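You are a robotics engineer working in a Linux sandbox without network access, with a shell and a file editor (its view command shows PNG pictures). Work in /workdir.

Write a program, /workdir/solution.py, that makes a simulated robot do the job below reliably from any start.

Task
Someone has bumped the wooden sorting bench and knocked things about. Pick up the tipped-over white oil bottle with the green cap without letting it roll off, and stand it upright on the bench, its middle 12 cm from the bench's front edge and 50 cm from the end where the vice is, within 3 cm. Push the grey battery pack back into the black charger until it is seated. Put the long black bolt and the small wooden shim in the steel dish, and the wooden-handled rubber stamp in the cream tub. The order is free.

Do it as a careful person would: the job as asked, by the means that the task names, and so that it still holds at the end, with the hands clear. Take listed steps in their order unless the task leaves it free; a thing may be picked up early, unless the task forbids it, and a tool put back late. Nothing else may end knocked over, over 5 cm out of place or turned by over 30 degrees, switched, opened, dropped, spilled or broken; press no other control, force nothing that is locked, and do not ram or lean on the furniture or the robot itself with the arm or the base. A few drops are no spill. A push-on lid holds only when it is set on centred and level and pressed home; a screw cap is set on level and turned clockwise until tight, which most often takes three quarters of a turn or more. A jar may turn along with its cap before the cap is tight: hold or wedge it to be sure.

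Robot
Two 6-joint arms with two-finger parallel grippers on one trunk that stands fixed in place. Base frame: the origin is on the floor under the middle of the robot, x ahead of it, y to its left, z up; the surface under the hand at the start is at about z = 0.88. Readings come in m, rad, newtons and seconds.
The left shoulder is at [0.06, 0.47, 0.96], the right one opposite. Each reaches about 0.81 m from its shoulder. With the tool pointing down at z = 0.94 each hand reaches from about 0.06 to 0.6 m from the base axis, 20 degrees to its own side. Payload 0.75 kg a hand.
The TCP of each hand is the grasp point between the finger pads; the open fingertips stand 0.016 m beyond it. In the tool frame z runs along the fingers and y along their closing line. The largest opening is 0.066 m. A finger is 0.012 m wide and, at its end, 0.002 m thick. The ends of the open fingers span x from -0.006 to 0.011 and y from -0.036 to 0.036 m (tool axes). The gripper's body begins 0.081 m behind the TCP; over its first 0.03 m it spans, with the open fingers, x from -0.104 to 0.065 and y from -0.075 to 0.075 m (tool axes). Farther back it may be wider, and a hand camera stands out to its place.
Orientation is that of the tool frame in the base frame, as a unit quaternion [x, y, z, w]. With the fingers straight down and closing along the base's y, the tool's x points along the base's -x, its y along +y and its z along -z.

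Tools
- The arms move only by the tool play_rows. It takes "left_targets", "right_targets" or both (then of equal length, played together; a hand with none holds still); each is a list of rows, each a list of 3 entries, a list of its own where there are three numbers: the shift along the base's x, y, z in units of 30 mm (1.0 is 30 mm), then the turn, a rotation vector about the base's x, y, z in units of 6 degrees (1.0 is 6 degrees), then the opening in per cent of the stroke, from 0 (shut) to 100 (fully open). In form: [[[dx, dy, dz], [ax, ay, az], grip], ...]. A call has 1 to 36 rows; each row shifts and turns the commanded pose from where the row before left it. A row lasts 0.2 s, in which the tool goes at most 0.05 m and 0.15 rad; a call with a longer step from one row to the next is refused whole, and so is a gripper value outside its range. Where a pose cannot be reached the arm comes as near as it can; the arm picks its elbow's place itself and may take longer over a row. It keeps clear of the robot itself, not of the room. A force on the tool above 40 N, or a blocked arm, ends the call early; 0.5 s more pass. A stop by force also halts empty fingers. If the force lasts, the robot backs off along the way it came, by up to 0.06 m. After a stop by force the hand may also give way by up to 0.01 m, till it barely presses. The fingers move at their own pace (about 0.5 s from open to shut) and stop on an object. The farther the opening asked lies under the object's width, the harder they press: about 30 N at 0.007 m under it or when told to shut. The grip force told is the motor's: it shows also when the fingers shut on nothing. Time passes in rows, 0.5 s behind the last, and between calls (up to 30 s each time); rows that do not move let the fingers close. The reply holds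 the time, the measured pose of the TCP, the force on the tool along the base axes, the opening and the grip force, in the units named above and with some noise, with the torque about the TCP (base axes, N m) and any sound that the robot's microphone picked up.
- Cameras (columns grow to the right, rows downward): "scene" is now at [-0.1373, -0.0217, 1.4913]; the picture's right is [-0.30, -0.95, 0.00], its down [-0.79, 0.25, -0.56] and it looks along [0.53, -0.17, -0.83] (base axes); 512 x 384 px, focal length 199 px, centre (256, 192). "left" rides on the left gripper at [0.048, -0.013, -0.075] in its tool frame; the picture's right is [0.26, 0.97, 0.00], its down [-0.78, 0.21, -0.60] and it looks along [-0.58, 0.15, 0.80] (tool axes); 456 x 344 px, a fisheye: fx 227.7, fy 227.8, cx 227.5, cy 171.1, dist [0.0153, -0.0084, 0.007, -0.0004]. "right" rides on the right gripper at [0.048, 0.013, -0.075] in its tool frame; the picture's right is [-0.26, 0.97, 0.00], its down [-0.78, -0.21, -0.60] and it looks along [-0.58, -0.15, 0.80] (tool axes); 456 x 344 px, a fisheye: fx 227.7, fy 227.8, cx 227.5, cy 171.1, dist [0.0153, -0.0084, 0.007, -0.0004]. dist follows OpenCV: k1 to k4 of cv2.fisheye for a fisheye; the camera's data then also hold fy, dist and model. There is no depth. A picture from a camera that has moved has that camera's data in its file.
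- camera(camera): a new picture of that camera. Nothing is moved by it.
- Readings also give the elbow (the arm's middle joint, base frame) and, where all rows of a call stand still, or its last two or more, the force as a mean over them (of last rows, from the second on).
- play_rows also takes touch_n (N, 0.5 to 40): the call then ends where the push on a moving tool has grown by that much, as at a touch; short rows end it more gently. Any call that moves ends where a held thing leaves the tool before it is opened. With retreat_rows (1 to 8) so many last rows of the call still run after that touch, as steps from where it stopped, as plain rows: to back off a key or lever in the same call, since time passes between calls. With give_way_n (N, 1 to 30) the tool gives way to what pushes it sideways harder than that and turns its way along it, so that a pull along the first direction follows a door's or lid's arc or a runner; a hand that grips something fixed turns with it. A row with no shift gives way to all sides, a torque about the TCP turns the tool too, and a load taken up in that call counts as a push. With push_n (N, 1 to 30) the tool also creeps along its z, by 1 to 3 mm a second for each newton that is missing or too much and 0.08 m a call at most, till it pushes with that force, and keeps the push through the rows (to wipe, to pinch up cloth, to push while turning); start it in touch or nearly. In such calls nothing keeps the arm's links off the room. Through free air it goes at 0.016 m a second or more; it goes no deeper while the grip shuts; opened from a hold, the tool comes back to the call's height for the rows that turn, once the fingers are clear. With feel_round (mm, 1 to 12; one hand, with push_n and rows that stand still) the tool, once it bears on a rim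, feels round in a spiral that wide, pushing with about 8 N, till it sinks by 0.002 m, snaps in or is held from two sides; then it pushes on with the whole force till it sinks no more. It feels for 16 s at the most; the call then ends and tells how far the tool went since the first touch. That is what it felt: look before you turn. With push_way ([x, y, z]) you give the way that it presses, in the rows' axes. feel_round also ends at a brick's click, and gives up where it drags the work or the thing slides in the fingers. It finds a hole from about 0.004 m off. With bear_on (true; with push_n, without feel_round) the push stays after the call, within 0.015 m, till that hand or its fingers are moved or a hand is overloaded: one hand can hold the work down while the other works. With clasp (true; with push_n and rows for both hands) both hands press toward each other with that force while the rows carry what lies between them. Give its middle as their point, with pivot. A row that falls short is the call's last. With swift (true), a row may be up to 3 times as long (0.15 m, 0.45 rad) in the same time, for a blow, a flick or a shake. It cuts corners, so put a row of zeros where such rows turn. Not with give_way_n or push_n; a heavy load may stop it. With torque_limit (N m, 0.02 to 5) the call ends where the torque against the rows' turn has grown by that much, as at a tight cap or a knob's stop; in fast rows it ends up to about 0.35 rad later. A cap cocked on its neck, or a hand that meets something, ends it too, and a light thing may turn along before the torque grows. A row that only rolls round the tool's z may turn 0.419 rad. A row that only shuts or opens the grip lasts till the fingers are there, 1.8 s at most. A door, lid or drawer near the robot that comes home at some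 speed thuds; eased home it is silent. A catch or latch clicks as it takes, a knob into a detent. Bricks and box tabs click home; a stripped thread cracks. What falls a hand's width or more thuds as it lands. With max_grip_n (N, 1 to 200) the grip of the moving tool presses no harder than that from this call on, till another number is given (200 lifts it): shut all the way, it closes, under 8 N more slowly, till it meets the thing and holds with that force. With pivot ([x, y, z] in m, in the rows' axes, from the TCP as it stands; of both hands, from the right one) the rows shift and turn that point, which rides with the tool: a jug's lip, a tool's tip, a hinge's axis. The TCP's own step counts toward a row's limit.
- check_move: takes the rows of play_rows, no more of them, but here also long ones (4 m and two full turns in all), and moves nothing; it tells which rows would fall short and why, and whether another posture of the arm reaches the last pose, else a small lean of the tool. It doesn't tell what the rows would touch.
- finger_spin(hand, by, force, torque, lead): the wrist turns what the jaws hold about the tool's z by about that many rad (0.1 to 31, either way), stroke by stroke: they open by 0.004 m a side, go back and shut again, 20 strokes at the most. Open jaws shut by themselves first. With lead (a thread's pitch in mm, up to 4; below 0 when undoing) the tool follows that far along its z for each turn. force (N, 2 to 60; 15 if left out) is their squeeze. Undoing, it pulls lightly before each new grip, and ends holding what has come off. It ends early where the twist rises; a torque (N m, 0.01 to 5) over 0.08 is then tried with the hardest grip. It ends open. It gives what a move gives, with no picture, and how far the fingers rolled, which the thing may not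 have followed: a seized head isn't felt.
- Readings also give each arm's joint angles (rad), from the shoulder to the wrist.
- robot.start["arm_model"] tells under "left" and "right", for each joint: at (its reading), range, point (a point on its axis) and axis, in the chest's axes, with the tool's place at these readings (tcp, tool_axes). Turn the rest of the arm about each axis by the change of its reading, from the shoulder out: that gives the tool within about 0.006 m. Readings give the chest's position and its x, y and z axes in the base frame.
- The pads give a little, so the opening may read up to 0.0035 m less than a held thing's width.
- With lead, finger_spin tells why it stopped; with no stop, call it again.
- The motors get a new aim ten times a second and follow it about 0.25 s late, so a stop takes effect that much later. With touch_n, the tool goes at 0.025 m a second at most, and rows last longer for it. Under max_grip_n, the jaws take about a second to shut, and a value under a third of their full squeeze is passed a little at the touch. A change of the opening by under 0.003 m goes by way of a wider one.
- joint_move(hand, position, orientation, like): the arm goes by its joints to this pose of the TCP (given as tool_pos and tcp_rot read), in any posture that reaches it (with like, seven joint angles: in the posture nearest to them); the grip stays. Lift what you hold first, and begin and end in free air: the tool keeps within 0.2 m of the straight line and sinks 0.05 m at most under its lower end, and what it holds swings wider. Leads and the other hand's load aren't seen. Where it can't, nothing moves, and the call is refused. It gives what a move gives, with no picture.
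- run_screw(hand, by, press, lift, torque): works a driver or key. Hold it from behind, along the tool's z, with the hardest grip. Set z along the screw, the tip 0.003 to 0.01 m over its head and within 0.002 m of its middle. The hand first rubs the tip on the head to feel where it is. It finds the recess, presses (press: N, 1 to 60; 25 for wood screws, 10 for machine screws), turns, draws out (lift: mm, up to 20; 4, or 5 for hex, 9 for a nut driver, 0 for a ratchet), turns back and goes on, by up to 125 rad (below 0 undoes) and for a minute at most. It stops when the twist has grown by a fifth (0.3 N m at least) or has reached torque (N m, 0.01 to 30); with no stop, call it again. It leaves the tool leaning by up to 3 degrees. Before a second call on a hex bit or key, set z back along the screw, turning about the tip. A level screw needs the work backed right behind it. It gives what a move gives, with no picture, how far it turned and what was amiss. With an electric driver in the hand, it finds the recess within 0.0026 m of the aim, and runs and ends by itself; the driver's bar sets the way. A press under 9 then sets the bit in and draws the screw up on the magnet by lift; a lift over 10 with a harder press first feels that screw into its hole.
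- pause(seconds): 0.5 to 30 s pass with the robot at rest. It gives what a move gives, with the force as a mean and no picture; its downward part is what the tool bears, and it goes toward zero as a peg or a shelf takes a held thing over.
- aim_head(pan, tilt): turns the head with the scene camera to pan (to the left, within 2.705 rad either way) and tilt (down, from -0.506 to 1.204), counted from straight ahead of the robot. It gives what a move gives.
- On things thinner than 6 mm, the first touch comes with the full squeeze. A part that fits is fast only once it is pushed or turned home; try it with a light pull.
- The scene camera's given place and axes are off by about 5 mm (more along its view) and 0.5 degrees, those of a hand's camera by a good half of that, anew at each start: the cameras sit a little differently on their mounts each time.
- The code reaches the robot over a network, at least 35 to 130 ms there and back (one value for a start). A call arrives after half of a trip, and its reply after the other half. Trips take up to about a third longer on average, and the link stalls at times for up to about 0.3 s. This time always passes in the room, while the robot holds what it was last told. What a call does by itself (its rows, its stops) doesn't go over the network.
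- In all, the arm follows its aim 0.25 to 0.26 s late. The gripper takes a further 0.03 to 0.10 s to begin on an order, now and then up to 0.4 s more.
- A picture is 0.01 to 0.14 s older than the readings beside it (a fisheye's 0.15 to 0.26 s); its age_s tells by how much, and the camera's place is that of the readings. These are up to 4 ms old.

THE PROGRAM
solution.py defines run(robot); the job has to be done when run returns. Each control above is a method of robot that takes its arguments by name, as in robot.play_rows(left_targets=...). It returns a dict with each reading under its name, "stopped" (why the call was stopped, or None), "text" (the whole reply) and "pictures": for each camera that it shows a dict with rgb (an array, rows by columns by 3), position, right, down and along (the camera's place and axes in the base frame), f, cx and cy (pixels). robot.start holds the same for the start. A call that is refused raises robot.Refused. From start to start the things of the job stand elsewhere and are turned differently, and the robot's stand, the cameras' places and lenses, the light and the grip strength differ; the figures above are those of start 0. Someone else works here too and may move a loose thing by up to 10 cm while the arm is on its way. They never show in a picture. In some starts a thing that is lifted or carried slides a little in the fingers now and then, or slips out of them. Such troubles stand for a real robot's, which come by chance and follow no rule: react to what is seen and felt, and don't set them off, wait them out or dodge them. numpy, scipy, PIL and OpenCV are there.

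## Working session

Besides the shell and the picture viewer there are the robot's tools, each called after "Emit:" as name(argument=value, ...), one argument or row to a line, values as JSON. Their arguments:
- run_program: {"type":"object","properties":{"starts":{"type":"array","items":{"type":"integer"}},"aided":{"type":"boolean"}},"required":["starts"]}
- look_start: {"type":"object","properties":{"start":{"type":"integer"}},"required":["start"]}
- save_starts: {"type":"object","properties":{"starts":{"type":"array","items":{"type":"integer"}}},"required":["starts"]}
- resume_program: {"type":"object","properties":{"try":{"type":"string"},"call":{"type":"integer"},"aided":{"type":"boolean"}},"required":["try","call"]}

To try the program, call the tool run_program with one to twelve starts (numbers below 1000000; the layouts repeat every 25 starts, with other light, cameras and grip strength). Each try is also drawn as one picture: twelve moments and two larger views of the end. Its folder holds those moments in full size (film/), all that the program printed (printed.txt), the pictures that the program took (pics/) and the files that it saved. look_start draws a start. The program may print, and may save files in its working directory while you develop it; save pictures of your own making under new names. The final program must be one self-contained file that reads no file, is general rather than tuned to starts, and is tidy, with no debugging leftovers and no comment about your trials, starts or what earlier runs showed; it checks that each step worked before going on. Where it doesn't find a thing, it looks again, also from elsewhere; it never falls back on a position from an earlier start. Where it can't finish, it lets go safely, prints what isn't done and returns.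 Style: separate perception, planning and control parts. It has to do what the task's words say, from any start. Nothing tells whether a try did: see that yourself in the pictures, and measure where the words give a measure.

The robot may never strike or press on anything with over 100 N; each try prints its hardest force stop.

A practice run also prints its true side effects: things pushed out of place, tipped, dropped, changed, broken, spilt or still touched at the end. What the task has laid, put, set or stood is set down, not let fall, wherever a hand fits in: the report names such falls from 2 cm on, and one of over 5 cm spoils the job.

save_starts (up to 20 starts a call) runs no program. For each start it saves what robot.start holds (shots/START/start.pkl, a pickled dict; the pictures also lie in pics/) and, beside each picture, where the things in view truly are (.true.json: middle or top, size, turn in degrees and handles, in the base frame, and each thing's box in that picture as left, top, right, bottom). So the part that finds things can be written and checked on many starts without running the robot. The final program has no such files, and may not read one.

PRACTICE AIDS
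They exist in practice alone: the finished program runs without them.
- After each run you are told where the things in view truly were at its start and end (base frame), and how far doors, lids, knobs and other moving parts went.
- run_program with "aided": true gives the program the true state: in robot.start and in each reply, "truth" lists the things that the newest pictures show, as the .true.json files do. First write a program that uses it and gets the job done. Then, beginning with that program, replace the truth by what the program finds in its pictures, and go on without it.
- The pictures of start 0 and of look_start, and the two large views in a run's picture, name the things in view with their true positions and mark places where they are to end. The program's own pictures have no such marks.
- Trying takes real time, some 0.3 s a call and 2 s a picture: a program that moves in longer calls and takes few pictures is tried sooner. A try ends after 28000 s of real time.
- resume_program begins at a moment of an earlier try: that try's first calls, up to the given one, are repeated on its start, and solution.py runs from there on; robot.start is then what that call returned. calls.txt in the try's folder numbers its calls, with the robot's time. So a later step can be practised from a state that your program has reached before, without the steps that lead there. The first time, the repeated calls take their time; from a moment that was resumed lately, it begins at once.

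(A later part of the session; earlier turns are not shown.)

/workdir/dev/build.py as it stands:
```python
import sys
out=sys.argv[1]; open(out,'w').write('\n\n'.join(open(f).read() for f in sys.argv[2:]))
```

```bash
cd /workdir; wc -l src/*; cat dev/mk.sh; cat dev/log.py; ls dev runs | tail -80
```

```text
    17 src/p0_head.py
   205 src/p1_geometry.py
   226 src/p2a_solids.py
   103 src/p2b_things.py
   339 src/p3a_calibration.py
   239 src/p3b_fit.py
   119 src/p3c_track.py
   103 src/p4a_paths.py
   297 src/p4b_grasps.py
   153 src/p5_control.py
   542 src/p6_job.py
  2343 total
#!/bin/sh
cd /workdir; python3 dev/build.py solution.py src/p* "$@" && python3 -c "import ast;ast.parse(open('solution.py').read())" && wc -l solution.py
import pickle as _pickle, time as _time, traceback as _tb
LOG=[]; VIEWS=[]; TRUTH={}; _out=open('trace.txt','w'); _T0=_time.time(); CALLS=[0]
def say(*a):
    print(*a,file=_out,flush=True)
class _Robot:
    def __init__(s,r): s._r=r; s.t=0
    def __getattr__(s,k):
        f=getattr(s._r,k)
        if k in('start','Refused'): return f
        def g(**kw):
            r=f(**kw); CALLS[0]+=1; s.t=r.get('t',s.t)
            if 'truth' in r and k=='camera': TRUTH.update({t['name']:t for t in r['truth']}); s.truth=r['truth']
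            extra=[l for l in r['text'].split('\n') if l and not any(l.startswith(p) for p in('t:','left_','right_','chest','head','left j','right j'))] if k!='camera' else []
            extra=[e[:60] for e in extra if not e.startswith(('stops so far','stopped in'))]
            if r.get('stopped') or extra: say('   <%d %s> %s | %s'%(CALLS[0],k,r.get('stopped'),extra))
            return r
        return g
def _wrap():
    f0=Arm.follow; p0=Arm.picture
    def follow(self,path,*a,**k):
        b=dict(kind='follow',side=self.side,q0=self.q.copy(),aim0=self.aim.copy(),path=np.atleast_2d(path).copy(),k=k,held=self.held and self.held.name)
        try: return f0(self,path,*a,**k)
        finally:
            b.update(q=self.q.copy(),aim=self.aim.copy(),call=CALLS[0],reply={k:v for k,v in self.reply.items() if k not in('pictures','text','arm_model','truth')}); LOG.append(b)
    def picture(self):
        v=p0(self); VIEWS.append(v); LOG.append(dict(kind='pic',side=self.side,q=v.q.copy(),gap=v.gap,rgb=v.rgb,t=self.reply['t'],call=CALLS[0],truth=getattr(self.robot,'truth',None),held0=self.held and (self.held.name,self.held.place,self.held.width))); return v
    Arm.follow=follow; Arm.picture=picture
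    def traced(cls,name,show=None):
        f=getattr(cls,name)
        def g(self,*a,**k):
            say('[%d t=%.0f] %s'%(CALLS[0],RB.t,name),*[x for x in a if isinstance(x,str)],*[x.side for x in a if isinstance(x,Arm)])
            r=f(self,*a,**k)
            if show: show(self,r,*a)
            return r
        setattr(cls,name,g)
    for n in('survey','inspect','grip','roll','carry','release','free_hands','seat','put_aside'): traced(Worker,n)
    def plan(self,r,task):
        p,relay=r
        if p:
            a=self.world.poses[task.name]@inverse(p.held.place); b=p.goal@inverse(p.held.place)
            say('   plan',task.name,p.kin.side,'RELAY'*relay,'cost %.1f tilt %.0f %.0f q2 %.2f %.2f open %.0f'%(p.cost,np.degrees(np.arccos(-a[2,2])),np.degrees(np.arccos(-b[2,2])),p.kin.joints(a)[2],p.kin.joints(b)[2],p.opening*1e3))
        else: say('   plan',task.name,'NONE')
    traced(Worker,'plan',plan)
    l0=Worker.look
    def look(self,arm,focus=None):
        before=dict(self.world.poses); h=arm.held; v=l0(self,arm,focus); L=[l for l in LOG if l['kind']=='pic'][-1]
        L.update(poses=dict(self.world.poses),focus=focus,held=arm.held and (arm.held.name,arm.held.place,arm.held.width))
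        s='   look #%d corr %s'%(len(VIEWS)-1,(arm.correction*1e3).round(1))
        for n,p in before.items():
            if n not in self.world.poses: s+=' LOST '+n
            elif self.world.poses[n] is not p: s+=' %s %.1f (%.2f)'%(n,MODELS[n].apart(p,self.world.poses[n])*1e3,agreement(MODELS[n],self.world.poses[n],[v],self.world.bodies([n])))
            elif n==focus: s+=' %s unchanged'%n
        say(s); return v
    Worker.look=look
    h0=fit_held
    def fh(held,view,others):
        r=h0(held,view,others); m=pose(p=MODELS[held.name].middle); say('   held',held.name,'score %.2f'%agreement(MODELS[held.name],view.tool@r.place,[view],others),'' if r is held else ('SLID',(difference(r.place@m,held.place@m)*1e3).round(1).tolist()),'gap %.1f'%(view.gap*1e3)); return r
    globals()['fit_held']=fh
    c0=Tracker.confirm
    def confirm(self,name,views):
        p=self.world.poses[name]; c0(self,name,views); w=self.world
        say('   confirm',name,'LOST' if name in w.lost else '%.1f mm score %.2f'%(MODELS[name].apart(p,w.poses[name])*1e3,agreement(MODELS[name],w.poses[name],views,w.bodies([name]))))
    Tracker.confirm=confirm
    s0=Tracker.search
    def search(self,views,around=None):
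        lost=list(self.world.lost); s0(self,views,around); w=self.world
        say('   search',len(views),around is None,{n:None if n in w.lost else (w.middle(n).round(3).tolist(),round(agreement(MODELS[n],w.poses[n],best_views(MODELS[n],w.poses[n],views,w.bodies([n]),7),w.bodies([n])),2)) for n in lost})
    Tracker.search=search
    w0=Worker.__init__
    def init(self,robot): w0(self,robot); globals()['WORKER']=self
    Worker.__init__=init
np.set_printoptions(suppress=True,linewidth=200)
_wrap(); _run=run; _print=print
def print(*a,**k):
    if 'file' not in k: _print('!!',*a,file=_out,flush=True)
    if a and str(a[0]).startswith('Stopped early'): say(_tb.format_exc())
    if not(a and str(a[0]).startswith('   >>')): _print(*a,**k)
def run(robot):
    global RB
    RB=_Robot(robot)
    try: _run(RB)
    except BaseException: say(_tb.format_exc()); raise
    finally:
        for l,v in zip([l for l in LOG if l['kind']=='pic'],VIEWS): l['pose']=v.pose; l['error']=v.kin.error
        say('calls',CALLS[0],'pics',len(VIEWS),'real %.0f'%(_time.time()-_T0),'t',RB.t)
        _pickle.dump(dict(start=robot.start,log=LOG,TT=TRUTH,bench=WORKER.world and WORKER.world.bench,poses=WORKER.world and WORKER.world.poses),open('log.pkl','wb'))
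mont.py
opt.py
shapes.py
show.py
sum.py
t1.py
t_abs.py
t_held.py
t_plan.py
t_reach.py
t_right.py
t_search.py
t_seat.py
t_sides.py
t_stops.py
t_true.py
tmp_models.py
tmp_plan.py
truthpose.py

runs:
003_start0
004_start1
004_start3
004_start5
004_start7
005_start1
006_start1
007_start0
007_start1
007_start10
007_start11
007_start2
007_start3
007_start4
007_start5
007_start6
007_start7
007_start8
007_start9
008_start0
008_start1
008_start2
009_start0
009_start2
010_start2
011_start0
011_start2
011_start5
011_start7
012_start0
013_start0
013_start1
013_start11
013_start13
013_start2
013_start3
013_start5
013_start7
014_start0
014_start1
014_start11
014_start13
014_start2
014_start3
014_start5
014_start7
015_start10
015_start12
015_start4
015_start6
015_start8
015_start9
016_start10
016_start14
016_start15
016_start16
016_start17
016_start18
016_start4
```

```bash
cd /workdir; cat src/p6_job.py | head -520
```

```text
# ======================================================================================
# The job
# ======================================================================================

BENCH_MIDDLE = np.array([0.25, -0.5, 0])


def upright(world, name):
    """Whether a box is on its base, if perhaps propped up by its cord."""
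    return world.poses[name][Z, Z] > 0.8


class Task:
    """Bringing one thing to where it belongs; target names the thing that takes it, if there is one."""

    LOOKS_AT_TARGET, MAY_RELAY = 2, True

    def __init__(self, text, name, target=None):
        self.text, self.name, self.target = text, name, target
        self.tries = 0

    def ready(self, world):
        return all(name in world.poses for name in (self.name, self.target) if name)

    def complete(self, world):
        return self.ready(world) and self.done(world)

    def perform(self, worker, arm, plan):
        worker.pick(arm, plan)
        worker.set_down(arm, self.goals, self.target)


class PutIn(Task):
    def goals(self, world):
        return goals_inside(world, self.name, self.target)

    def done(self, world):
        return world.holds(self.target, self.name)


class Stand(Task):
    SPOT = np.array([0.12, -0.50, 0])

    def goals(self, world):
        return goals_standing(world, self.name, apply(world.bench, self.SPOT))

    def done(self, world):
        off = world.middle(self.name) - apply(world.bench, self.SPOT)
        return world.poses[self.name][Z, Z] > 0.99 and length(off[:2]) < 0.023


class Roll(Task):
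    """Rolling a box over that was found lying on its side at place. It settles by itself, so it is sought afresh."""

    MAY_RELAY = False

    def __init__(self, text, name, place):
        super().__init__(text, name)
        self.place = place


class SetRight(Roll):
    def goals(self, world):
        return goals_righted(world, self.name, self.place)

    def perform(self, worker, arm, plan):
        super().perform(worker, arm, plan)
        worker.seek_afresh(self.name)

    def done(self, world):
        return upright(world, self.name)


class LayBack(Roll):
    """The battery's latch does not bear the charger's weight, so the two are never lifted."""

    def goals(self, world):
        return goals_laid_back(world, self.name, self.place)

    def perform(self, worker, arm, plan):
        worker.roll(arm, plan)
        worker.seek_afresh(self.name)

    def done(self, world):
        offs = [difference(world.poses[self.name] @ point, self.place @ point) for point in pose(p=[0 * UP, 0.024 * UP])]
        return all(length(off[:3]) < 0.04 and length(off[3:]) < 0.42 for off in offs)


class Seat(Task):
    LOOKS_AT_TARGET = 3

    def ready(self, world):
        return super().ready(world) and upright(world, self.target)

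    def goals(self, world):
        return goals_seated(world, self.name, self.target)

    def perform(self, worker, arm, plan):
        worker.pick(arm, plan)
        worker.seat(arm, self.goals, self.target)

    def done(self, world):
        place = inverse(world.poses[self.target]) @ world.poses[self.name]
        return place[Z, Z] > 0.98 and length(place[:2, 3] - SEAT[:2]) < 5 * MM and place[Z, 3] < SEAT[Z] + 2.5 * MM


class Agenda:
    """The tasks of the job. A charger that is found on its side is set on its base for the battery, and then laid back."""

    def __init__(self):
        self.seat, self.righting = Seat('the battery seated in the charger', 'battery', 'charger'), None
        self.tasks = [PutIn('the bolt in the dish', 'bolt', 'dish'), PutIn('the shim in the dish', 'shim', 'dish'),
                      PutIn('the stamp in the tub', 'stamp', 'tub'), self.seat,
                      Stand('the bottle upright at its place', 'bottle')]

    def things(self):
        return list(dict.fromkeys(name for task in self.tasks for name in (task.name, task.target) if name))

    def revise(self, tracker):
        world = tracker.world
        if self.righting is None and 'charger' in world.poses and not upright(world, 'charger'):
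            self.righting = SetRight('the charger on its base', 'charger', world.poses['charger'])
            self.tasks.append(self.righting)
        if self.righting and self.seat.complete(world):
            tracker.join('loaded charger', 'charger', 'battery')
            self.tasks = [task for task in self.tasks if task not in (self.seat, self.righting)]
            self.tasks.append(LayBack('the charger laid back as it was found', 'loaded charger', self.righting.place))


class Worker:
    """Looks, plans and moves, step by step, and checks each step before the next."""

    GOOD_PLAN, MOST_TRIES, MOST_STEPS = 4.5, 8, 45

    def __init__(self, robot):
        self.robot, self.rng = robot, np.random.default_rng(1)
        self.arms = {side: Arm(robot, side) for side in ('left', 'right')}
        self.kinematics = [arm.kin for arm in self.arms.values()]
        self.calibration = Calibration(self.kinematics)
        self.world = self.tracker = None

    # Moving about

    def floor(self):
        """How high to keep over the bench: missing things may stand anywhere."""
        return max([MODELS[name].tallest for name in self.world.lost], default=0.0)

    def travel(self, arm, q, floor=0.0):
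        path, room = route(self.world, arm.kin, arm.q, q, arm.gap, arm.load, max(floor, self.floor()))
        if room < 3 * MM:
            raise Setback('there is no free way')
        arm.correction = np.zeros(6)
        arm.follow(path, 0.022 if arm.held else 0.035)

    def rise(self, arm, height, way=UP):
        arm.follow(raised(arm.kin, arm.q, np.linspace(0, height, 6)[1:], way))

    def descend(self, arm, goal, short, way=UP):
        """From above a pose of the tool, come down until it is a little short of it."""
        height = max((arm.tool - goal)[:3, 3] @ way, short)
        path = raised(arm.kin, arm.posture(goal), np.linspace(height, short, 6), way)
        arm.follow(path, 0.01)

    def park(self, arm):
        rest = arm.kin.joints(pose(attitude(0.9 * arm.kin.sign, 0), [0.2, 0.66 * arm.kin.sign, 1.16]))
        if np.abs(arm.q - rest).max() > 0.2:
            if self.world:
                self.travel(arm, rest, 0.13)
            else:
                arm.follow(np.linspace(arm.q, rest, 20), 0.04)

    def employ(self, side):
        """An arm to work with; the other one gets out of the way."""
        self.park(self.arms['left' if side == 'right' else 'right'])
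        return self.arms[side]

    # Looking

    def look(self, arm, focus=None):
        view = arm.picture()
        if arm.held:
            arm.held = fit_held(arm.held, view, self.world.bodies())
            view.hide(arm.load)
        self.calibration.register(view)
        arm.correction = difference(view.tool, arm.kin.tool(arm.q))
        self.tracker.watch(view, focus)
        return view

    def tour(self, arm, postures, floor, look):
        """Pictures from those of the postures that the arm gets to."""
        views = []
        for q in postures:
            try:
                self.travel(arm, q, floor)
                views.append(look(arm))
            except Setback as setback:
                self.check_hold(arm)
                print(f'A look is left out: {setback}.')
        return views

    def sweep(self, look):
        """Pictures of the whole bench with both hands."""
        views = []
        for side, count in (('left', 9), ('right', 11)):
            arm = self.employ(side)
            arm.set_opening(MAX_GAP)
            views += self.tour(arm, survey_postures(self.world, arm, count, self.rng), 0.12, look)
        return views

    def survey(self, names):
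        """Find the bench, calibrate the arms and find the things."""
        for arm in self.arms.values():
            self.park(arm)
        for pan, tilt in ((-0.05, 0.8), (0.15, 0.9), (-0.25, 0.7)):
            self.robot.aim_head(pan=pan, tilt=tilt)
            rough = rough_bench(self.robot.camera(camera='scene')['pictures']['scene'])
            if rough is not None:
                break
        else:
            raise Setback('the bench is not in sight')
        self.world, views = World(rough), []
        for _ in range(3):
            views += self.sweep(Arm.picture)
            bench = measure_bench(views, rough) if self.calibration.solve(views) > 0.6 else None
            if bench is not None:
                break
        else:
            raise Setback('the edges of the bench cannot be measured')
        self.world = World(bench)
        self.world.lost = dict.fromkeys(names, apply(bench, BENCH_MIDDLE))
        self.tracker = Tracker(self.world)
        self.tracker.search(views)

    def nearest_arm(self, point):
        busy = [arm for arm in self.arms.values() if arm.held]
        return busy[0] if busy else self.employ(min(self.kinematics, key=lambda kin: length(kin.shoulder - point)).side)

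    def seek(self):
        """Find what is missing: first round where it was, then, with free hands, on the whole bench."""
        for name in list(self.world.lost):
            if name in self.world.lost:
                around = self.world.lost[name] * [1, 1, 0] + BENCH_Z * UP
                arm = self.nearest_arm(around)
                if not arm.held:
                    arm.set_opening(MAX_GAP)
                postures = lookouts(self.world, arm, around + disc(0.1, 0.033), name, 4, self.floor(), self.rng)
                views = self.tour(arm, postures, 0.0, self.look)
                if views:
                    self.tracker.search(views, around)
        if any(arm.held for arm in self.arms.values()):
            return
        for _ in range(2):
            if self.world.lost:
                self.tracker.search(self.sweep(self.look))
        self.world.lost.clear()

    def seek_afresh(self, name):
        self.tracker.lose(name, self.world.middle(name))
        self.seek()

    def look_at(self, arm, name, count, focus=None):
        """Pictures of a thing from close by and from several sides."""
        points = apply(self.world.poses[name], thinned(MODELS[name].hull, 0.025))
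        postures = lookouts(self.world, arm, points, name, count, 0.03, self.rng)
        return self.tour(arm, postures, 0.03, lambda arm: self.look(arm, focus))

    def inspect(self, arm, name, count=2):
        """Measure a thing with an empty hand's camera."""
        arm.set_opening(MAX_GAP)
        views = self.look_at(arm, name, count)
        if views and name in self.world.poses:
            self.tracker.confirm(name, views)
        self.check_world()

    def check_world(self):
        if self.world.lost:
            raise Setback('the ' + ' and the '.join(self.world.lost) + ' is not where it was')

    def check_hold(self, arm):
        if arm.held and arm.gap < 0.3 * arm.held.width:
            name = arm.held.name
            self.tracker.lose(name, apply(arm.tool, arm.load.mean(0)))
            arm.held = None
            raise Setback(f'the {name} is no longer between the fingers')

    # Handling

    def grip(self, arm, plan):
        name, planned = plan.held.name, self.world.poses[plan.held.name]

        def grasp():
            self.look(arm, name)
            self.check_world()
            if MODELS[name].apart(planned, self.world.poses[name]) > 5 * MM:
                raise Setback(f'the {name} has moved')
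            return self.world.poses[name] @ inverse(plan.held.place)

        arm.set_opening(plan.opening)
        self.travel(arm, raised(arm.kin, arm.kin.joints(planned @ inverse(plan.held.place)), HOVER))
        self.descend(arm, grasp(), 4 * MM)
        goal = grasp()
        arm.settle(shifted(goal, 3 * MM * UP), tolerance=1.5 * MM)
        arm.step_to(goal, contact=True)
        arm.set_opening(0.0)
        if not max(plan.held.width - 5 * MM, MM) < arm.gap < plan.held.width + 3 * MM:
            gap = arm.gap
            arm.set_opening(plan.opening)
            raise Setback(f'the fingers shut to {gap / MM:.0f} mm on the {name}')
        off = difference(inverse(arm.tool) @ self.world.poses[name], plan.held.place)
        arm.held = replace(plan.held, place=nudged(plan.held.place, off * [1, 0, 1, 0, 0, 0]))
        self.tracker.forget(name)

    def pick(self, arm, plan):
        self.grip(arm, plan)
        self.rise(arm, 0.022)
        self.look(arm)

    def roll(self, arm, plan):
        """Take a thing to its goal without lifting it off the bench."""
        self.grip(arm, plan)
        try:
            held = arm.held
            path = arm.posture(rolling(held.name, arm.tool @ held.place, plan.goal) @ inverse(held.place))
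            if arm.kin.freedom(path).min() < -0.08 or self.world.room(arm.kin, path, arm.gap).min() < -2 * MM:
                raise Setback(f'there is no room to roll the {held.name}')
            arm.follow(path, 0.006, contact=True)
        finally:
            self.release(arm, HOVER)

    def carry(self, arm, make_goals, target):
        """Bring the held thing over the best of its goals as the pictures now show them; returns goals and pose."""
        near, target_shown = None, target is None
        for _ in range(10):
            self.check_hold(arm)
            self.seek()
            if target and target not in self.world.poses:
                raise Setback(f'the {target} is not found')
            goals = make_goals(self.world)
            plan = plan_release(self.world, arm.kin, arm.held, goals, near=near)
            if plan is None:
                raise Setback(f'there is no way to put the {arm.held.name} there')
            near = arm.kin.joints(plan.goal @ inverse(arm.held.place))
            above = raised(arm.kin, near, goals.rise, goals.way(plan.goal))
            off = difference(arm.kin.tool(above), arm.tool)
            if length(off[:3]) < 0.008 and length(off[3:]) < 0.08:
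                return goals, plan.goal
            self.travel(arm, above)
            known = self.world.poses.get(target)
            self.look(arm, target)
            if not target_shown and self.world.poses.get(target, 0) is known:
                self.look_at(arm, target, 1, target)
            target_shown = True
        raise Setback('the hand does not come to rest over the place')

    def release(self, arm, height, way=UP):
        self.check_hold(arm)
        held, arm.held = arm.held, None
        self.tracker.note(held.name, arm.tool @ held.place)
        arm.set_opening(max(held.width, arm.gap) + RELEASE_MARGIN)
        if abs(arm.tool[Z, Y]) > 0.7:  # one finger is under the thing
            self.rise(arm, 0.04, -arm.tool[:3, Z])
        self.rise(arm, max(height, HOVER), way)

    def set_down(self, arm, make_goals, target=None):
        for _ in range(3):
            goals, place = self.carry(arm, make_goals, target)
            held, goal, way = arm.held, place @ inverse(arm.held.place), goals.way(place)
            self.descend(arm, goal, 4 * MM, way)
            if not target:
                self.look(arm)
            if MODELS[held.name].apart(held.place, arm.held.place) < 4 * MM:
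                break
            self.rise(arm, goals.rise, way)
        else:
            raise Setback(f'the {held.name} keeps shifting in the fingers')
        arm.settle(shifted(goal, 3 * MM * UP), tolerance=2 * MM)
        arm.step_to(shifted(goal, -MM * UP), contact=True)
        self.release(arm, goals.rise, way)
        if not target:
            self.tracker.note(held.name, place)

    def enter_socket(self, arm, charger, seat):
        """Try the held thing's foot on the socket, each time at the likeliest place left, until it goes in."""
        offsets = disc(7 * MM, 0.5 * MM)
        chances = np.exp(-length(offsets) / (2 * MM))
        for _ in range(10):
            self.look(arm, charger)
            self.check_world()
            self.check_hold(arm)
            if apply(inverse(arm.held.place), Gripper.PAD)[Z] > 2 * MODELS[arm.held.name].half[Z] + MM:
                raise Setback(f'the {arm.held.name} has slid to the fingertips')
            socket, foot = self.world.poses[charger] @ seat, arm.held.place[:3, 3]

            def over(height):
                return socket @ pose(p=offsets[np.argmax(chances)] + (SOCKET_DEPTH + height) * UP) @ inverse(arm.held.place)

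            arm.settle(over(4 * MM), foot, 0.7 * MM)
            arm.step_to(over(-2 * MM), foot, contact=True)
            touched = apply(inverse(socket) @ arm.tool, foot)
            for depth in (7 * MM, 12 * MM):
                arm.step_to(over(-depth), foot, contact=True)
            landed = apply(inverse(socket) @ arm.tool, foot)
            print('   >> probe', (offsets[np.argmax(chances)] / MM)[:2], (touched / MM).round(1), (landed / MM).round(1))
            if landed[Z] < SOCKET_DEPTH - 6 * MM:
                return socket @ pose(p=landed * [1, 1, 0]) @ inverse(arm.held.place)
            arm.follow([arm.posture(over(7 * MM))], 0.005)
            for tried in (touched, landed):
                chances *= 1 - 0.55 * np.exp(-(length(offsets - tried * [1, 1, 0]) / (1.4 * MM)) ** 2)
        raise Setback('the socket is not felt where it is seen')

    def seat(self, arm, make_goals, charger):
        goals, place = self.carry(arm, make_goals, charger)
        way = goals.way(place)
        self.descend(arm, place @ inverse(arm.held.place), SOCKET_DEPTH + 7 * MM, way)
        goal = self.enter_socket(arm, charger, inverse(self.world.poses[charger]) @ place)
        snaps = arm.snaps
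        for beyond in (-7, 4, 12, 20, 30):
            arm.follow([arm.posture(shifted(goal, -beyond * MM * way))], 0.006, contact=True)
            if beyond > 0 and arm.snaps > snaps:
                break
        arm.relax()
        self.release(arm, HOVER, way)

    # Choosing and doing the tasks

    def plan(self, task):
        """The best way to do a task, and whether it only leads to a spot from which to take the thing up again."""
        goals = task.goals(self.world)
        if not len(goals.costs):
            return None, False
        direct = plan_transfer(self.world, self.kinematics, task.name, goals)
        if direct and direct.cost < self.GOOD_PLAN or not task.MAY_RELAY:
            return direct, False
        relay = plan_relay(self.world, self.kinematics, task.name, goals, direct.cost - 2 if direct else np.inf, self.rng)
        return relay or direct, relay is not None

    def choose(self, tasks):
        """The first task with a good plan, or else the one with the best."""
        best = None, None, None
        for task in tasks:
            plan, relay = self.plan(task)
            if plan and (best[1] is None or plan.cost < best[1].cost):
                best = task, plan, relay
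            if plan and (plan.cost < self.GOOD_PLAN or tight_only(self.world, plan)):
                return task, plan, relay
        return best

    def attempt(self, task, plan, relay):
        arm = self.employ(plan.kin.side)
        if task.target and not relay:
            self.inspect(arm, task.target, task.LOOKS_AT_TARGET)
        self.inspect(arm, task.name)
        plan, relay = self.plan(task)
        if plan is None:
            raise Setback('no grasp leads there')
        arm = self.employ(plan.kin.side)
        if relay:
            self.pick(arm, plan)
            self.set_down(arm, lambda world: goals_near(world, task.name, plan.goal))
        else:
            task.perform(self, arm, plan)
            if task.name in self.world.poses:
                self.inspect(arm, task.name)

    def lift_clear(self, arm):
        low = BENCH_Z + 0.11 - arm.tool[Z, 3]
        if low > 0.01:
            self.rise(arm, min(low, HOVER))

    def put_aside(self, arm):
        """Set what is held on a free spot; failing that, lower it onto what lies below and let go."""
        name, here = arm.held.name, arm.tool[:3, 3]
        try:
            self.set_down(arm, lambda world: goals_free(world, name, here))
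        except Setback:
            self.check_hold(arm)
            if arm.held:
                path = raised(arm.kin, arm.q, np.arange(0, -0.3, -3 * MM))
                free = self.world.room(arm.kin, np.nan_to_num(path), arm.gap, arm.load) > 0
                arm.follow(path[:max(np.argmin(free & (arm.kin.freedom(path) > -0.08)), 1)], contact=True)
                self.release(arm, HOVER)

    def free_hands(self):
        """Lift the hands clear and put down what they hold."""
        for arm in self.arms.values():
            for _ in range(3):
                try:
                    self.check_hold(arm)
                    self.lift_clear(arm)
                    if arm.held:
                        self.put_aside(arm)
                    break
                except Setback as setback:
                    print(f'While freeing the {arm.side} hand: {setback}.')

    def step(self, agenda):
        """Find what is missing and make one attempt at a task; returns whether there was one to make."""
        if any(arm.held for arm in self.arms.values()):
            raise Setback('a hand is not free yet')
        self.seek()
        agenda.revise(self.tracker)
        left = [task for task in agenda.tasks if task.ready(self.world) and not task.done(self.world)]
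        task, plan, relay = self.choose([task for task in left if task.tries < self.MOST_TRIES])
        if task:
            task.tries += 1
            self.attempt(task, plan, relay)
        return task is not None

    def work(self, agenda):
        self.survey(agenda.things())
        last_looks = 1
        for _ in range(self.MOST_STEPS):
            try:
                if not self.step(agenda):
                    unseen = [name for name in agenda.things() if name not in self.world.poses]
                    if not (unseen and last_looks):
                        return
                    last_looks -= 1
                    self.world.lost = dict.fromkeys(unseen, apply(self.world.bench, BENCH_MIDDLE))
            except Setback as setback:
```

```bash
cd /workdir; tail -25 src/p6_job.py; cat src/p4b_grasps.py
```

```text
                    last_looks -= 1
                    self.world.lost = dict.fromkeys(unseen, apply(self.world.bench, BENCH_MIDDLE))
            except Setback as setback:
                print(f'Starting the step afresh: {setback}.')
                self.free_hands()

    def withdraw(self):
        self.free_hands()
        for arm in self.arms.values():
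            try:
                self.park(arm)
            except Setback as setback:
                print(f'The {arm.side} hand stays where it is: {setback}.')


def run(robot):
    worker, agenda = Worker(robot), Agenda()
    try:
        worker.work(agenda)
    except Exception as trouble:
        print(f'Stopped early: {trouble!r}.')
    worker.withdraw()
    for task in agenda.tasks:
        if not (worker.world and task.complete(worker.world)):
            print(f'Not done: {task.text}.')
OPEN_MARGIN, RELEASE_MARGIN = 22 * MM, 12 * MM
HOVER, MOST_LEAN = 0.06, 1.05
YAWS, TILTS = np.radians(np.arange(0, 360, 15)), np.radians(np.arange(-55, 56, 5))
CONTAINER_FLOOR, LONGEST_FALL = 3 * MM, 26 * MM


@dataclass
class Pinch:
    """Where the pads may close on a thing, in mm.

    points are in the thing's frame, the best one first. The fingers close along its axis, or any way across its z
    if that is None, and that line may slope by lean. The fingertips stay at least tips above the bench.
    With sidelong, the hand's camera should see the held thing from the side rather than along its z.
    """
    points: list
    axis: int | None
    width: float
    lean: float = 0.12
    tips: float = 3.0
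    sidelong: bool = False


PINCHES = {
    'bottle': [Pinch([(0, 0, z) for z in (54, 46, 62, 70)], None, 45.6, lean=0.27)],
    'stamp': [Pinch([(0, 0, 60)], None, 31)],
    'shim': [Pinch([(x, y, z) for x in (0, -15, 15, -30, 30, -44, 44)], axis, width)
             for axis, width, y, z in ((Y, 11.8, 0, 9.8), (Z, 19.6, 0, 9.8))],
    'bolt': [Pinch([(0, 0, z) for z in (24, 15, 33, 42)], X, 5.4, lean=0.3, tips=0.0)],
    'battery': [Pinch([(0, 0, 44)], axis, width, sidelong=True) for axis, width in ((X, 51), (Y, 45.8))],
    'charger': [Pinch([(x, y, 23.6) for y in (0, 14, -14)], Z, 47.5) for x in (29, -29)],
    'loaded charger': [Pinch([(x, y, 23.6)], Z, 47.5, lean=0.3) for x in (29, -29) for y in (-20, -34, 53)]
                      + [Pinch([SEAT / MM + (0, 0, 44)], X, 51, lean=0.6)],
}


@dataclass
class Held:
    """A thing between the fingers: its pose in the tool frame and its width there."""
    name: str
    place: np.ndarray
    width: float

    @property
    def points(self):
        return apply(self.place, MODELS[self.name].points)


@dataclass
class Goals:
    """Poses that a thing may be left in and their costs.

    It comes from rise away, from above or else along an axis given in its own frame, and ends over a floor.
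    The last part of that way, entry long, has to be kept exactly. The fingers may lean by most_lean.
    """
    poses: np.ndarray
    costs: np.ndarray
    rise: float
    floor: float = 0.0
    axis: np.ndarray | None = None
    entry: float = 0.0
    most_lean: float = MOST_LEAN

    def way(self, place):
        return UP if self.axis is None else place[..., :3, :3] @ self.axis


@dataclass
class Plan:
    """An arm, the hold that it takes with fingers that come in at some opening, and the pose that the thing is to get."""
    cost: float
    kin: Kinematics
    held: Held
    goal: np.ndarray
    opening: float = MAX_GAP


def tightness(room):
    """The cost of having little free space."""
    return np.where(room > -2 * MM, (np.maximum(9 * MM - room, 0) / (3.5 * MM)) ** 2, np.inf)


def strain(kin, tools, most_lean=MOST_LEAN):
    """Postures for tool poses, and what each costs: for leaning, for nearing a limit and for stretching."""
    q = kin.joints(tools)
    freedom, lean = kin.freedom(q), np.arccos(np.clip(-tools[..., Z, Z], -1, 1))
    cost = 0.8 * lean ** 2 + (np.maximum(0.15 - freedom, 0) / 0.12) ** 2 + (np.maximum(1 - q[..., 2], 0) / 0.27) ** 3
    return q, np.where((freedom > 0) & (lean < most_lean), cost, np.inf)


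def passage(world, kin, q, gap, rise, way=UP, load=None):
    """The cost of the fingers' way to a posture, and of their load's where that has less room than at the end."""
    path = raised(kin, q, np.array([0, 0.2, 0.45, 0.7, 1]) * rise, way)
    if kin.freedom(path).min() < -0.04:
        return np.inf
    cost = tightness(world.room(kin, path, gap, floor=-FAR).min())
    if load is not None:
        room = np.minimum(world.distance(apply(kin.tool(path), load)).min(1), 5 * MM)
        cost += ((room[0] - room.min()) / (2.5 * MM)) ** 2 * (room[0] > 0)
    return cost


def grasps(place, pinch):
    """Tool poses for a pinch on a thing that lies at place, and what each costs for being off the best point."""
    R, points = place[:3, :3], np.array(pinch.points) * MM
    ways = (R @ turn(Z, YAWS))[..., X] if pinch.axis is None else R[:, pinch.axis] * [[1], [-1]]
    ways = ways[np.abs(ways[:, Z]) < pinch.lean]
    i, j, tilt = grid(np.arange(len(ways)), np.arange(len(points)), TILTS)
    down = unit(ways[i] * ways[i, Z:] - UP)
    along = down * np.cos(tilt)[:, None] + np.cross(ways[i], down) * np.sin(tilt)[:, None]
    axes = np.stack([np.cross(ways[i], along), ways[i], along], -1)
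    tools = pose(axes, apply(place, points[j]) - axes @ Gripper.PAD)
    lift = np.maximum(BENCH_Z + pinch.tips * MM - Gripper.lowest(tools, pinch.width * MM + OPEN_MARGIN), 0)
    costs = (length(points[j] - points[0]) / 0.045) ** 2 + 6 * ways[i, Z] ** 2 + (lift / 0.015) ** 2
    if pinch.sidelong:
        costs += 2.5 * np.clip((np.abs(axes @ Gripper.SIGHT @ R[:, Z]) - 0.7) / 0.15, 0, 1)
    return shifted(tools, lift[:, None] * UP), costs


def endings(kin, holds, width, goals):
    """Postures and costs, without regard to obstacles, for each hold and each goal."""
    tools = goals.poses @ inverse(holds)[..., None, :, :]
    q, costs = strain(kin, tools, goals.most_lean)
    if goals.entry:
        costs = np.maximum(costs, strain(kin, shifted(tools, goals.entry * goals.way(goals.poses)), goals.most_lean)[1])
    clear = Gripper.lowest(tools, width + RELEASE_MARGIN) > BENCH_Z + goals.floor - 2 * MM
    return q, np.where(clear, costs + goals.costs, np.inf)


def plan_release(world, kin, held, goals, bound=np.inf, near=None):
    """The cheapest way to leave a held thing at one of the goals, at a cost under the bound; near prefers a posture."""
    q, costs = endings(kin, held.place, held.width, goals)
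    if near is not None:
        costs = costs + np.nan_to_num(np.minimum(6 * length(q - near), 1 + 0.1 * length(q - near)))
    order = np.argsort(costs)[:min(600, (costs < bound).sum())]
    gap, best = held.width + RELEASE_MARGIN, None
    for batch in np.array_split(order, len(order) // 60 + 1):
        if not len(batch) or costs[batch[0]] >= bound:
            break
        rough = costs[batch] + tightness(world.room(kin, q[batch], gap, floor=-FAR, stride=5))
        for i, least in sorted(zip(batch, rough), key=lambda pair: pair[1])[:8]:
            way = goals.way(goals.poses[i])
            cost = costs[i] + passage(world, kin, q[i], gap, goals.rise, way, held.points) if least < bound else np.inf
            if cost < bound:
                best, bound = Plan(cost, kin, held, goals.poses[i]), cost - 0.1
    return best


def options(kin, name, place, goals):
    """Every (least cost, cost at the grasp, posture, hold) that the arm can reach at both ends, cheapest first."""
    some = np.argsort(goals.costs + np.random.default_rng(0).exponential(1.0, len(goals.costs)))[:500]
    sparse, found = replace(goals, poses=goals.poses[some], costs=goals.costs[some]), []
    for pinch in PINCHES[name]:
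        tools, costs = grasps(place, pinch)
        q, effort = strain(kin, tools)
        keep = np.isfinite(effort)
        q, costs, holds = q[keep], (costs + effort)[keep], inverse(tools[keep]) @ place
        ends = endings(kin, holds, pinch.width * MM, sparse)[1].min(1, initial=np.inf)
        found += [(costs[i] + ends[i], costs[i], q[i], Held(name, holds[i], pinch.width * MM))
                  for i in np.flatnonzero(np.isfinite(ends))]
    return sorted(found, key=lambda option: option[0])


def plan_transfer(world, arms, name, goals, bound=np.inf):
    """The cheapest way for one of the arms to take a thing to one of the goals, or None."""
    best, emptied = None, world.changed(name, None)
    for kin in arms:
        tried = 0
        for least, cost, q, held in options(kin, name, world.poses[name], goals):
            if least >= bound or tried == 40:
                break
            openings = np.minimum(held.width + np.array([OPEN_MARGIN, RELEASE_MARGIN]), MAX_GAP)
            tight, opening = min((passage(world, kin, q, gap, HOVER), gap) for gap in openings)
            if least + tight < bound:
                tried += 1
                plan = plan_release(emptied, kin, held, goals, bound - cost - tight)
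                if plan:
                    best = replace(plan, cost=plan.cost + cost + tight, opening=opening)
                    bound = best.cost - 0.1
    return best


def spots(world, name, rests, centres, costs, wanted, floor=0.0, drops=(0,), pitches=(0,)):
    """Goals for setting a thing down over any of the centres, in any turn, with the wanted room beside it.

    It may be let go from the given drops (mm), and with one end raised by the given pitches (degrees).
    """
    model, found = MODELS[name], []
    i, yaw, drop = grid(np.arange(len(centres)), YAWS, np.array(drops) * MM)
    places = pose(turn(Z, yaw), np.c_[centres[i, :2], BENCH_Z + floor + drop])
    for rest, pitch in itertools.product(rests, np.radians(pitches)):
        pitched = model.resting(turn(np.argmin(np.abs(rest[:2, :3]) @ model.half), pitch) @ rest[:3, :3])
        fall = drop + (apply(pitched, model.middle) - apply(rest, model.middle))[Z]
        poses = (places @ pitched)[fall < LONGEST_FALL]
        room = world.distance(apply(poses, thinned(model.points, 8 * MM)), [name]).min(1)
        cost = (costs[i] + fall / 0.012 + np.maximum(fall - 0.016, 0) / 0.002)[fall < LONGEST_FALL]
        found.append((poses[room > 0.5 * MM], (cost + 3 * np.maximum(1 - room / wanted, 0) ** 2)[room > 0.5 * MM]))
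    return Goals(*map(np.concatenate, zip(*found)), 0.03, floor)


def disc(radius, spacing):
    """Level offsets on a grid, within a radius."""
    steps = np.arange(-(radius // spacing), radius // spacing + 1) * spacing
    offsets = np.c_[(*grid(steps, steps), np.zeros(len(steps) ** 2))]
    return offsets[length(offsets) <= radius + 1e-9]


def goals_inside(world, name, container):
    model, vessel = MODELS[name], MODELS[container]
    radius = max(vessel.half[:2].min() - model.half.max() - 0.008, 0.005)
    offsets = disc(radius, max(radius / 3.2, 0.004))
    goals = spots(world, name, model.rests if model.slender else model.rests[:1], world.middle(container) + offsets,
                  0.3 * (length(offsets) / radius) ** 2, 0.004, CONTAINER_FLOOR, (0, 4, 9, 15, 21),
                  np.array([0, -1, 1, -2, 2]) * 0.4 / model.half.max() if model.slender else (0,))
    return replace(goals, rise=2 * vessel.half[Z] + 0.017)


def goals_standing(world, name, point):
    offsets = disc(0.02, 0.005)
    return spots(world, name, MODELS[name].rests[:1], point + offsets, (length(offsets) / 0.008) ** 2, 0.012)


def goals_seated(world, name, charger):
    poses = world.poses[charger] @ pose(turn(Z, np.array([0, np.pi])), SEAT)
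    return Goals(poses, np.zeros(2), SOCKET_DEPTH + 0.02, axis=UP, entry=SOCKET_DEPTH, most_lean=1.3)


def goals_leaning(world, name, place, rest, radius, most_turn, leans):
    """Goals from which the charger settles into a rest, near where it lay on its side: leaning on an edge of its base."""
    box, offsets, world = MODELS['charger'], disc(radius, radius / 8), world.changed(name, None)
    level = spots(world, 'charger', [rest], apply(place, box.middle) + offsets, 4 * (length(offsets) / radius) ** 2, 0.008)
    turned = np.arccos(np.clip(level.poses[:, :3, Y] @ place[:3, Y], -1, 1)) / most_turn
    side, leans = np.sign(place[Z, X]), np.radians(leans)
    edge = pose(p=[-side * box.half[X], 0, 0])
    poses = level.poses[turned < 1, None] @ edge @ pose(turn(Y, -side * leans)) @ inverse(edge)
    costs = (level.costs + 4 * turned ** 2)[turned < 1, None] + 2 * np.abs(leans - leans[0])
    clear = world.distance(apply(poses, thinned(MODELS[name].points, 8 * MM))).min(-1) > 3 * MM
    return Goals(poses[clear], costs[clear], 0.03, most_lean=1.35)


def goals_righted(world, name, place):
    return goals_leaning(world, name, place, MODELS['charger'].rests[0], 0.06, 0.7, [30, 36, 42])


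def goals_laid_back(world, name, place):
    rest = MODELS['charger'].resting(place[:3, :3])
    return replace(goals_leaning(world, name, place, rest, 0.032, 0.4, [0, -7, -14, -22, -29]), rise=0.0)


def rolling(name, start, end):
    """Poses on the way from one to another that keep a thing in touch with the bench."""
    model, shares = MODELS[name], np.linspace(0, 1, 13)[:, None]
    centred = pose(p=model.middle)
    poses = nudged(start @ centred, shares * difference(end @ centred, start @ centred)) @ inverse(centred)
    low = apply(poses, model.hull)[..., Z].min(-1, keepdims=True)
    return shifted(poses, (low[0] + shares * (low[-1] - low[0]) - low) * UP)


def goals_free(world, name, point):
    """Goals on the open bench, cheaper near a point."""
    centres = apply(world.bench, np.c_[(*grid(np.arange(0.08, 0.42, 0.035), np.arange(-0.8, -0.24, 0.04), [0.0]),)])
    rests = MODELS[name].rests
    return spots(world, name, rests[:1] if name == 'bottle' else rests, centres, length((centres - point)[:, :2]) / 0.2,
                 0.035)


def plan_relay(world, arms, name, goals, bound, rng):
    """A transfer to a spot on the bench from which a second one reaches the goals; its cost is that of both."""
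    free = goals_free(world, name, (world.middle(name) + goals.poses[0, :3, 3]) / 2)
    ranked = []
    for i in np.argsort(free.costs + rng.exponential(1.5, len(free.costs)))[:60]:
        stop = replace(free, poses=free.poses[[i]], costs=free.costs[[i]])
        least = min([option[0] for kin in arms for option in options(kin, name, world.poses[name], stop)], default=np.inf)
        if least < bound:
            least += min([option[0] for kin in arms for option in options(kin, name, free.poses[i], goals)], default=np.inf)
        ranked.append((least, stop))
    best = None
    for least, stop in sorted(ranked, key=lambda pair: pair[0])[:8]:
        first = plan_transfer(world, arms, name, stop, bound) if least < bound else None
        second = first and plan_transfer(world.changed(name, stop.poses[0]), arms, name, goals, bound - first.cost)
        if second:
            best = replace(first, cost=first.cost + second.cost)
            bound = best.cost - 0.3
    return best


def goals_near(world, name, place):
    """Goals at and close beside a resting pose."""
    offsets = disc(0.04, 0.02)
    rest = MODELS[name].resting(place[:3, :3])
    goals = spots(world, name, [rest], apply(place, MODELS[name].middle) + offsets, length(offsets) / 0.02, 0.03)
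    return replace(goals, costs=goals.costs + 4 * length(difference(goals.poses, place)[:, 3:]))


def tight_only(world, plan):
    """Whether a plan's grasp has room enough, so that clearing other things away would not make it better."""
    q = plan.kin.joints(world.poses[plan.held.name] @ inverse(plan.held.place))
    return plan.cost < 10 and passage(world, plan.kin, q, plan.opening, HOVER) < 1
```

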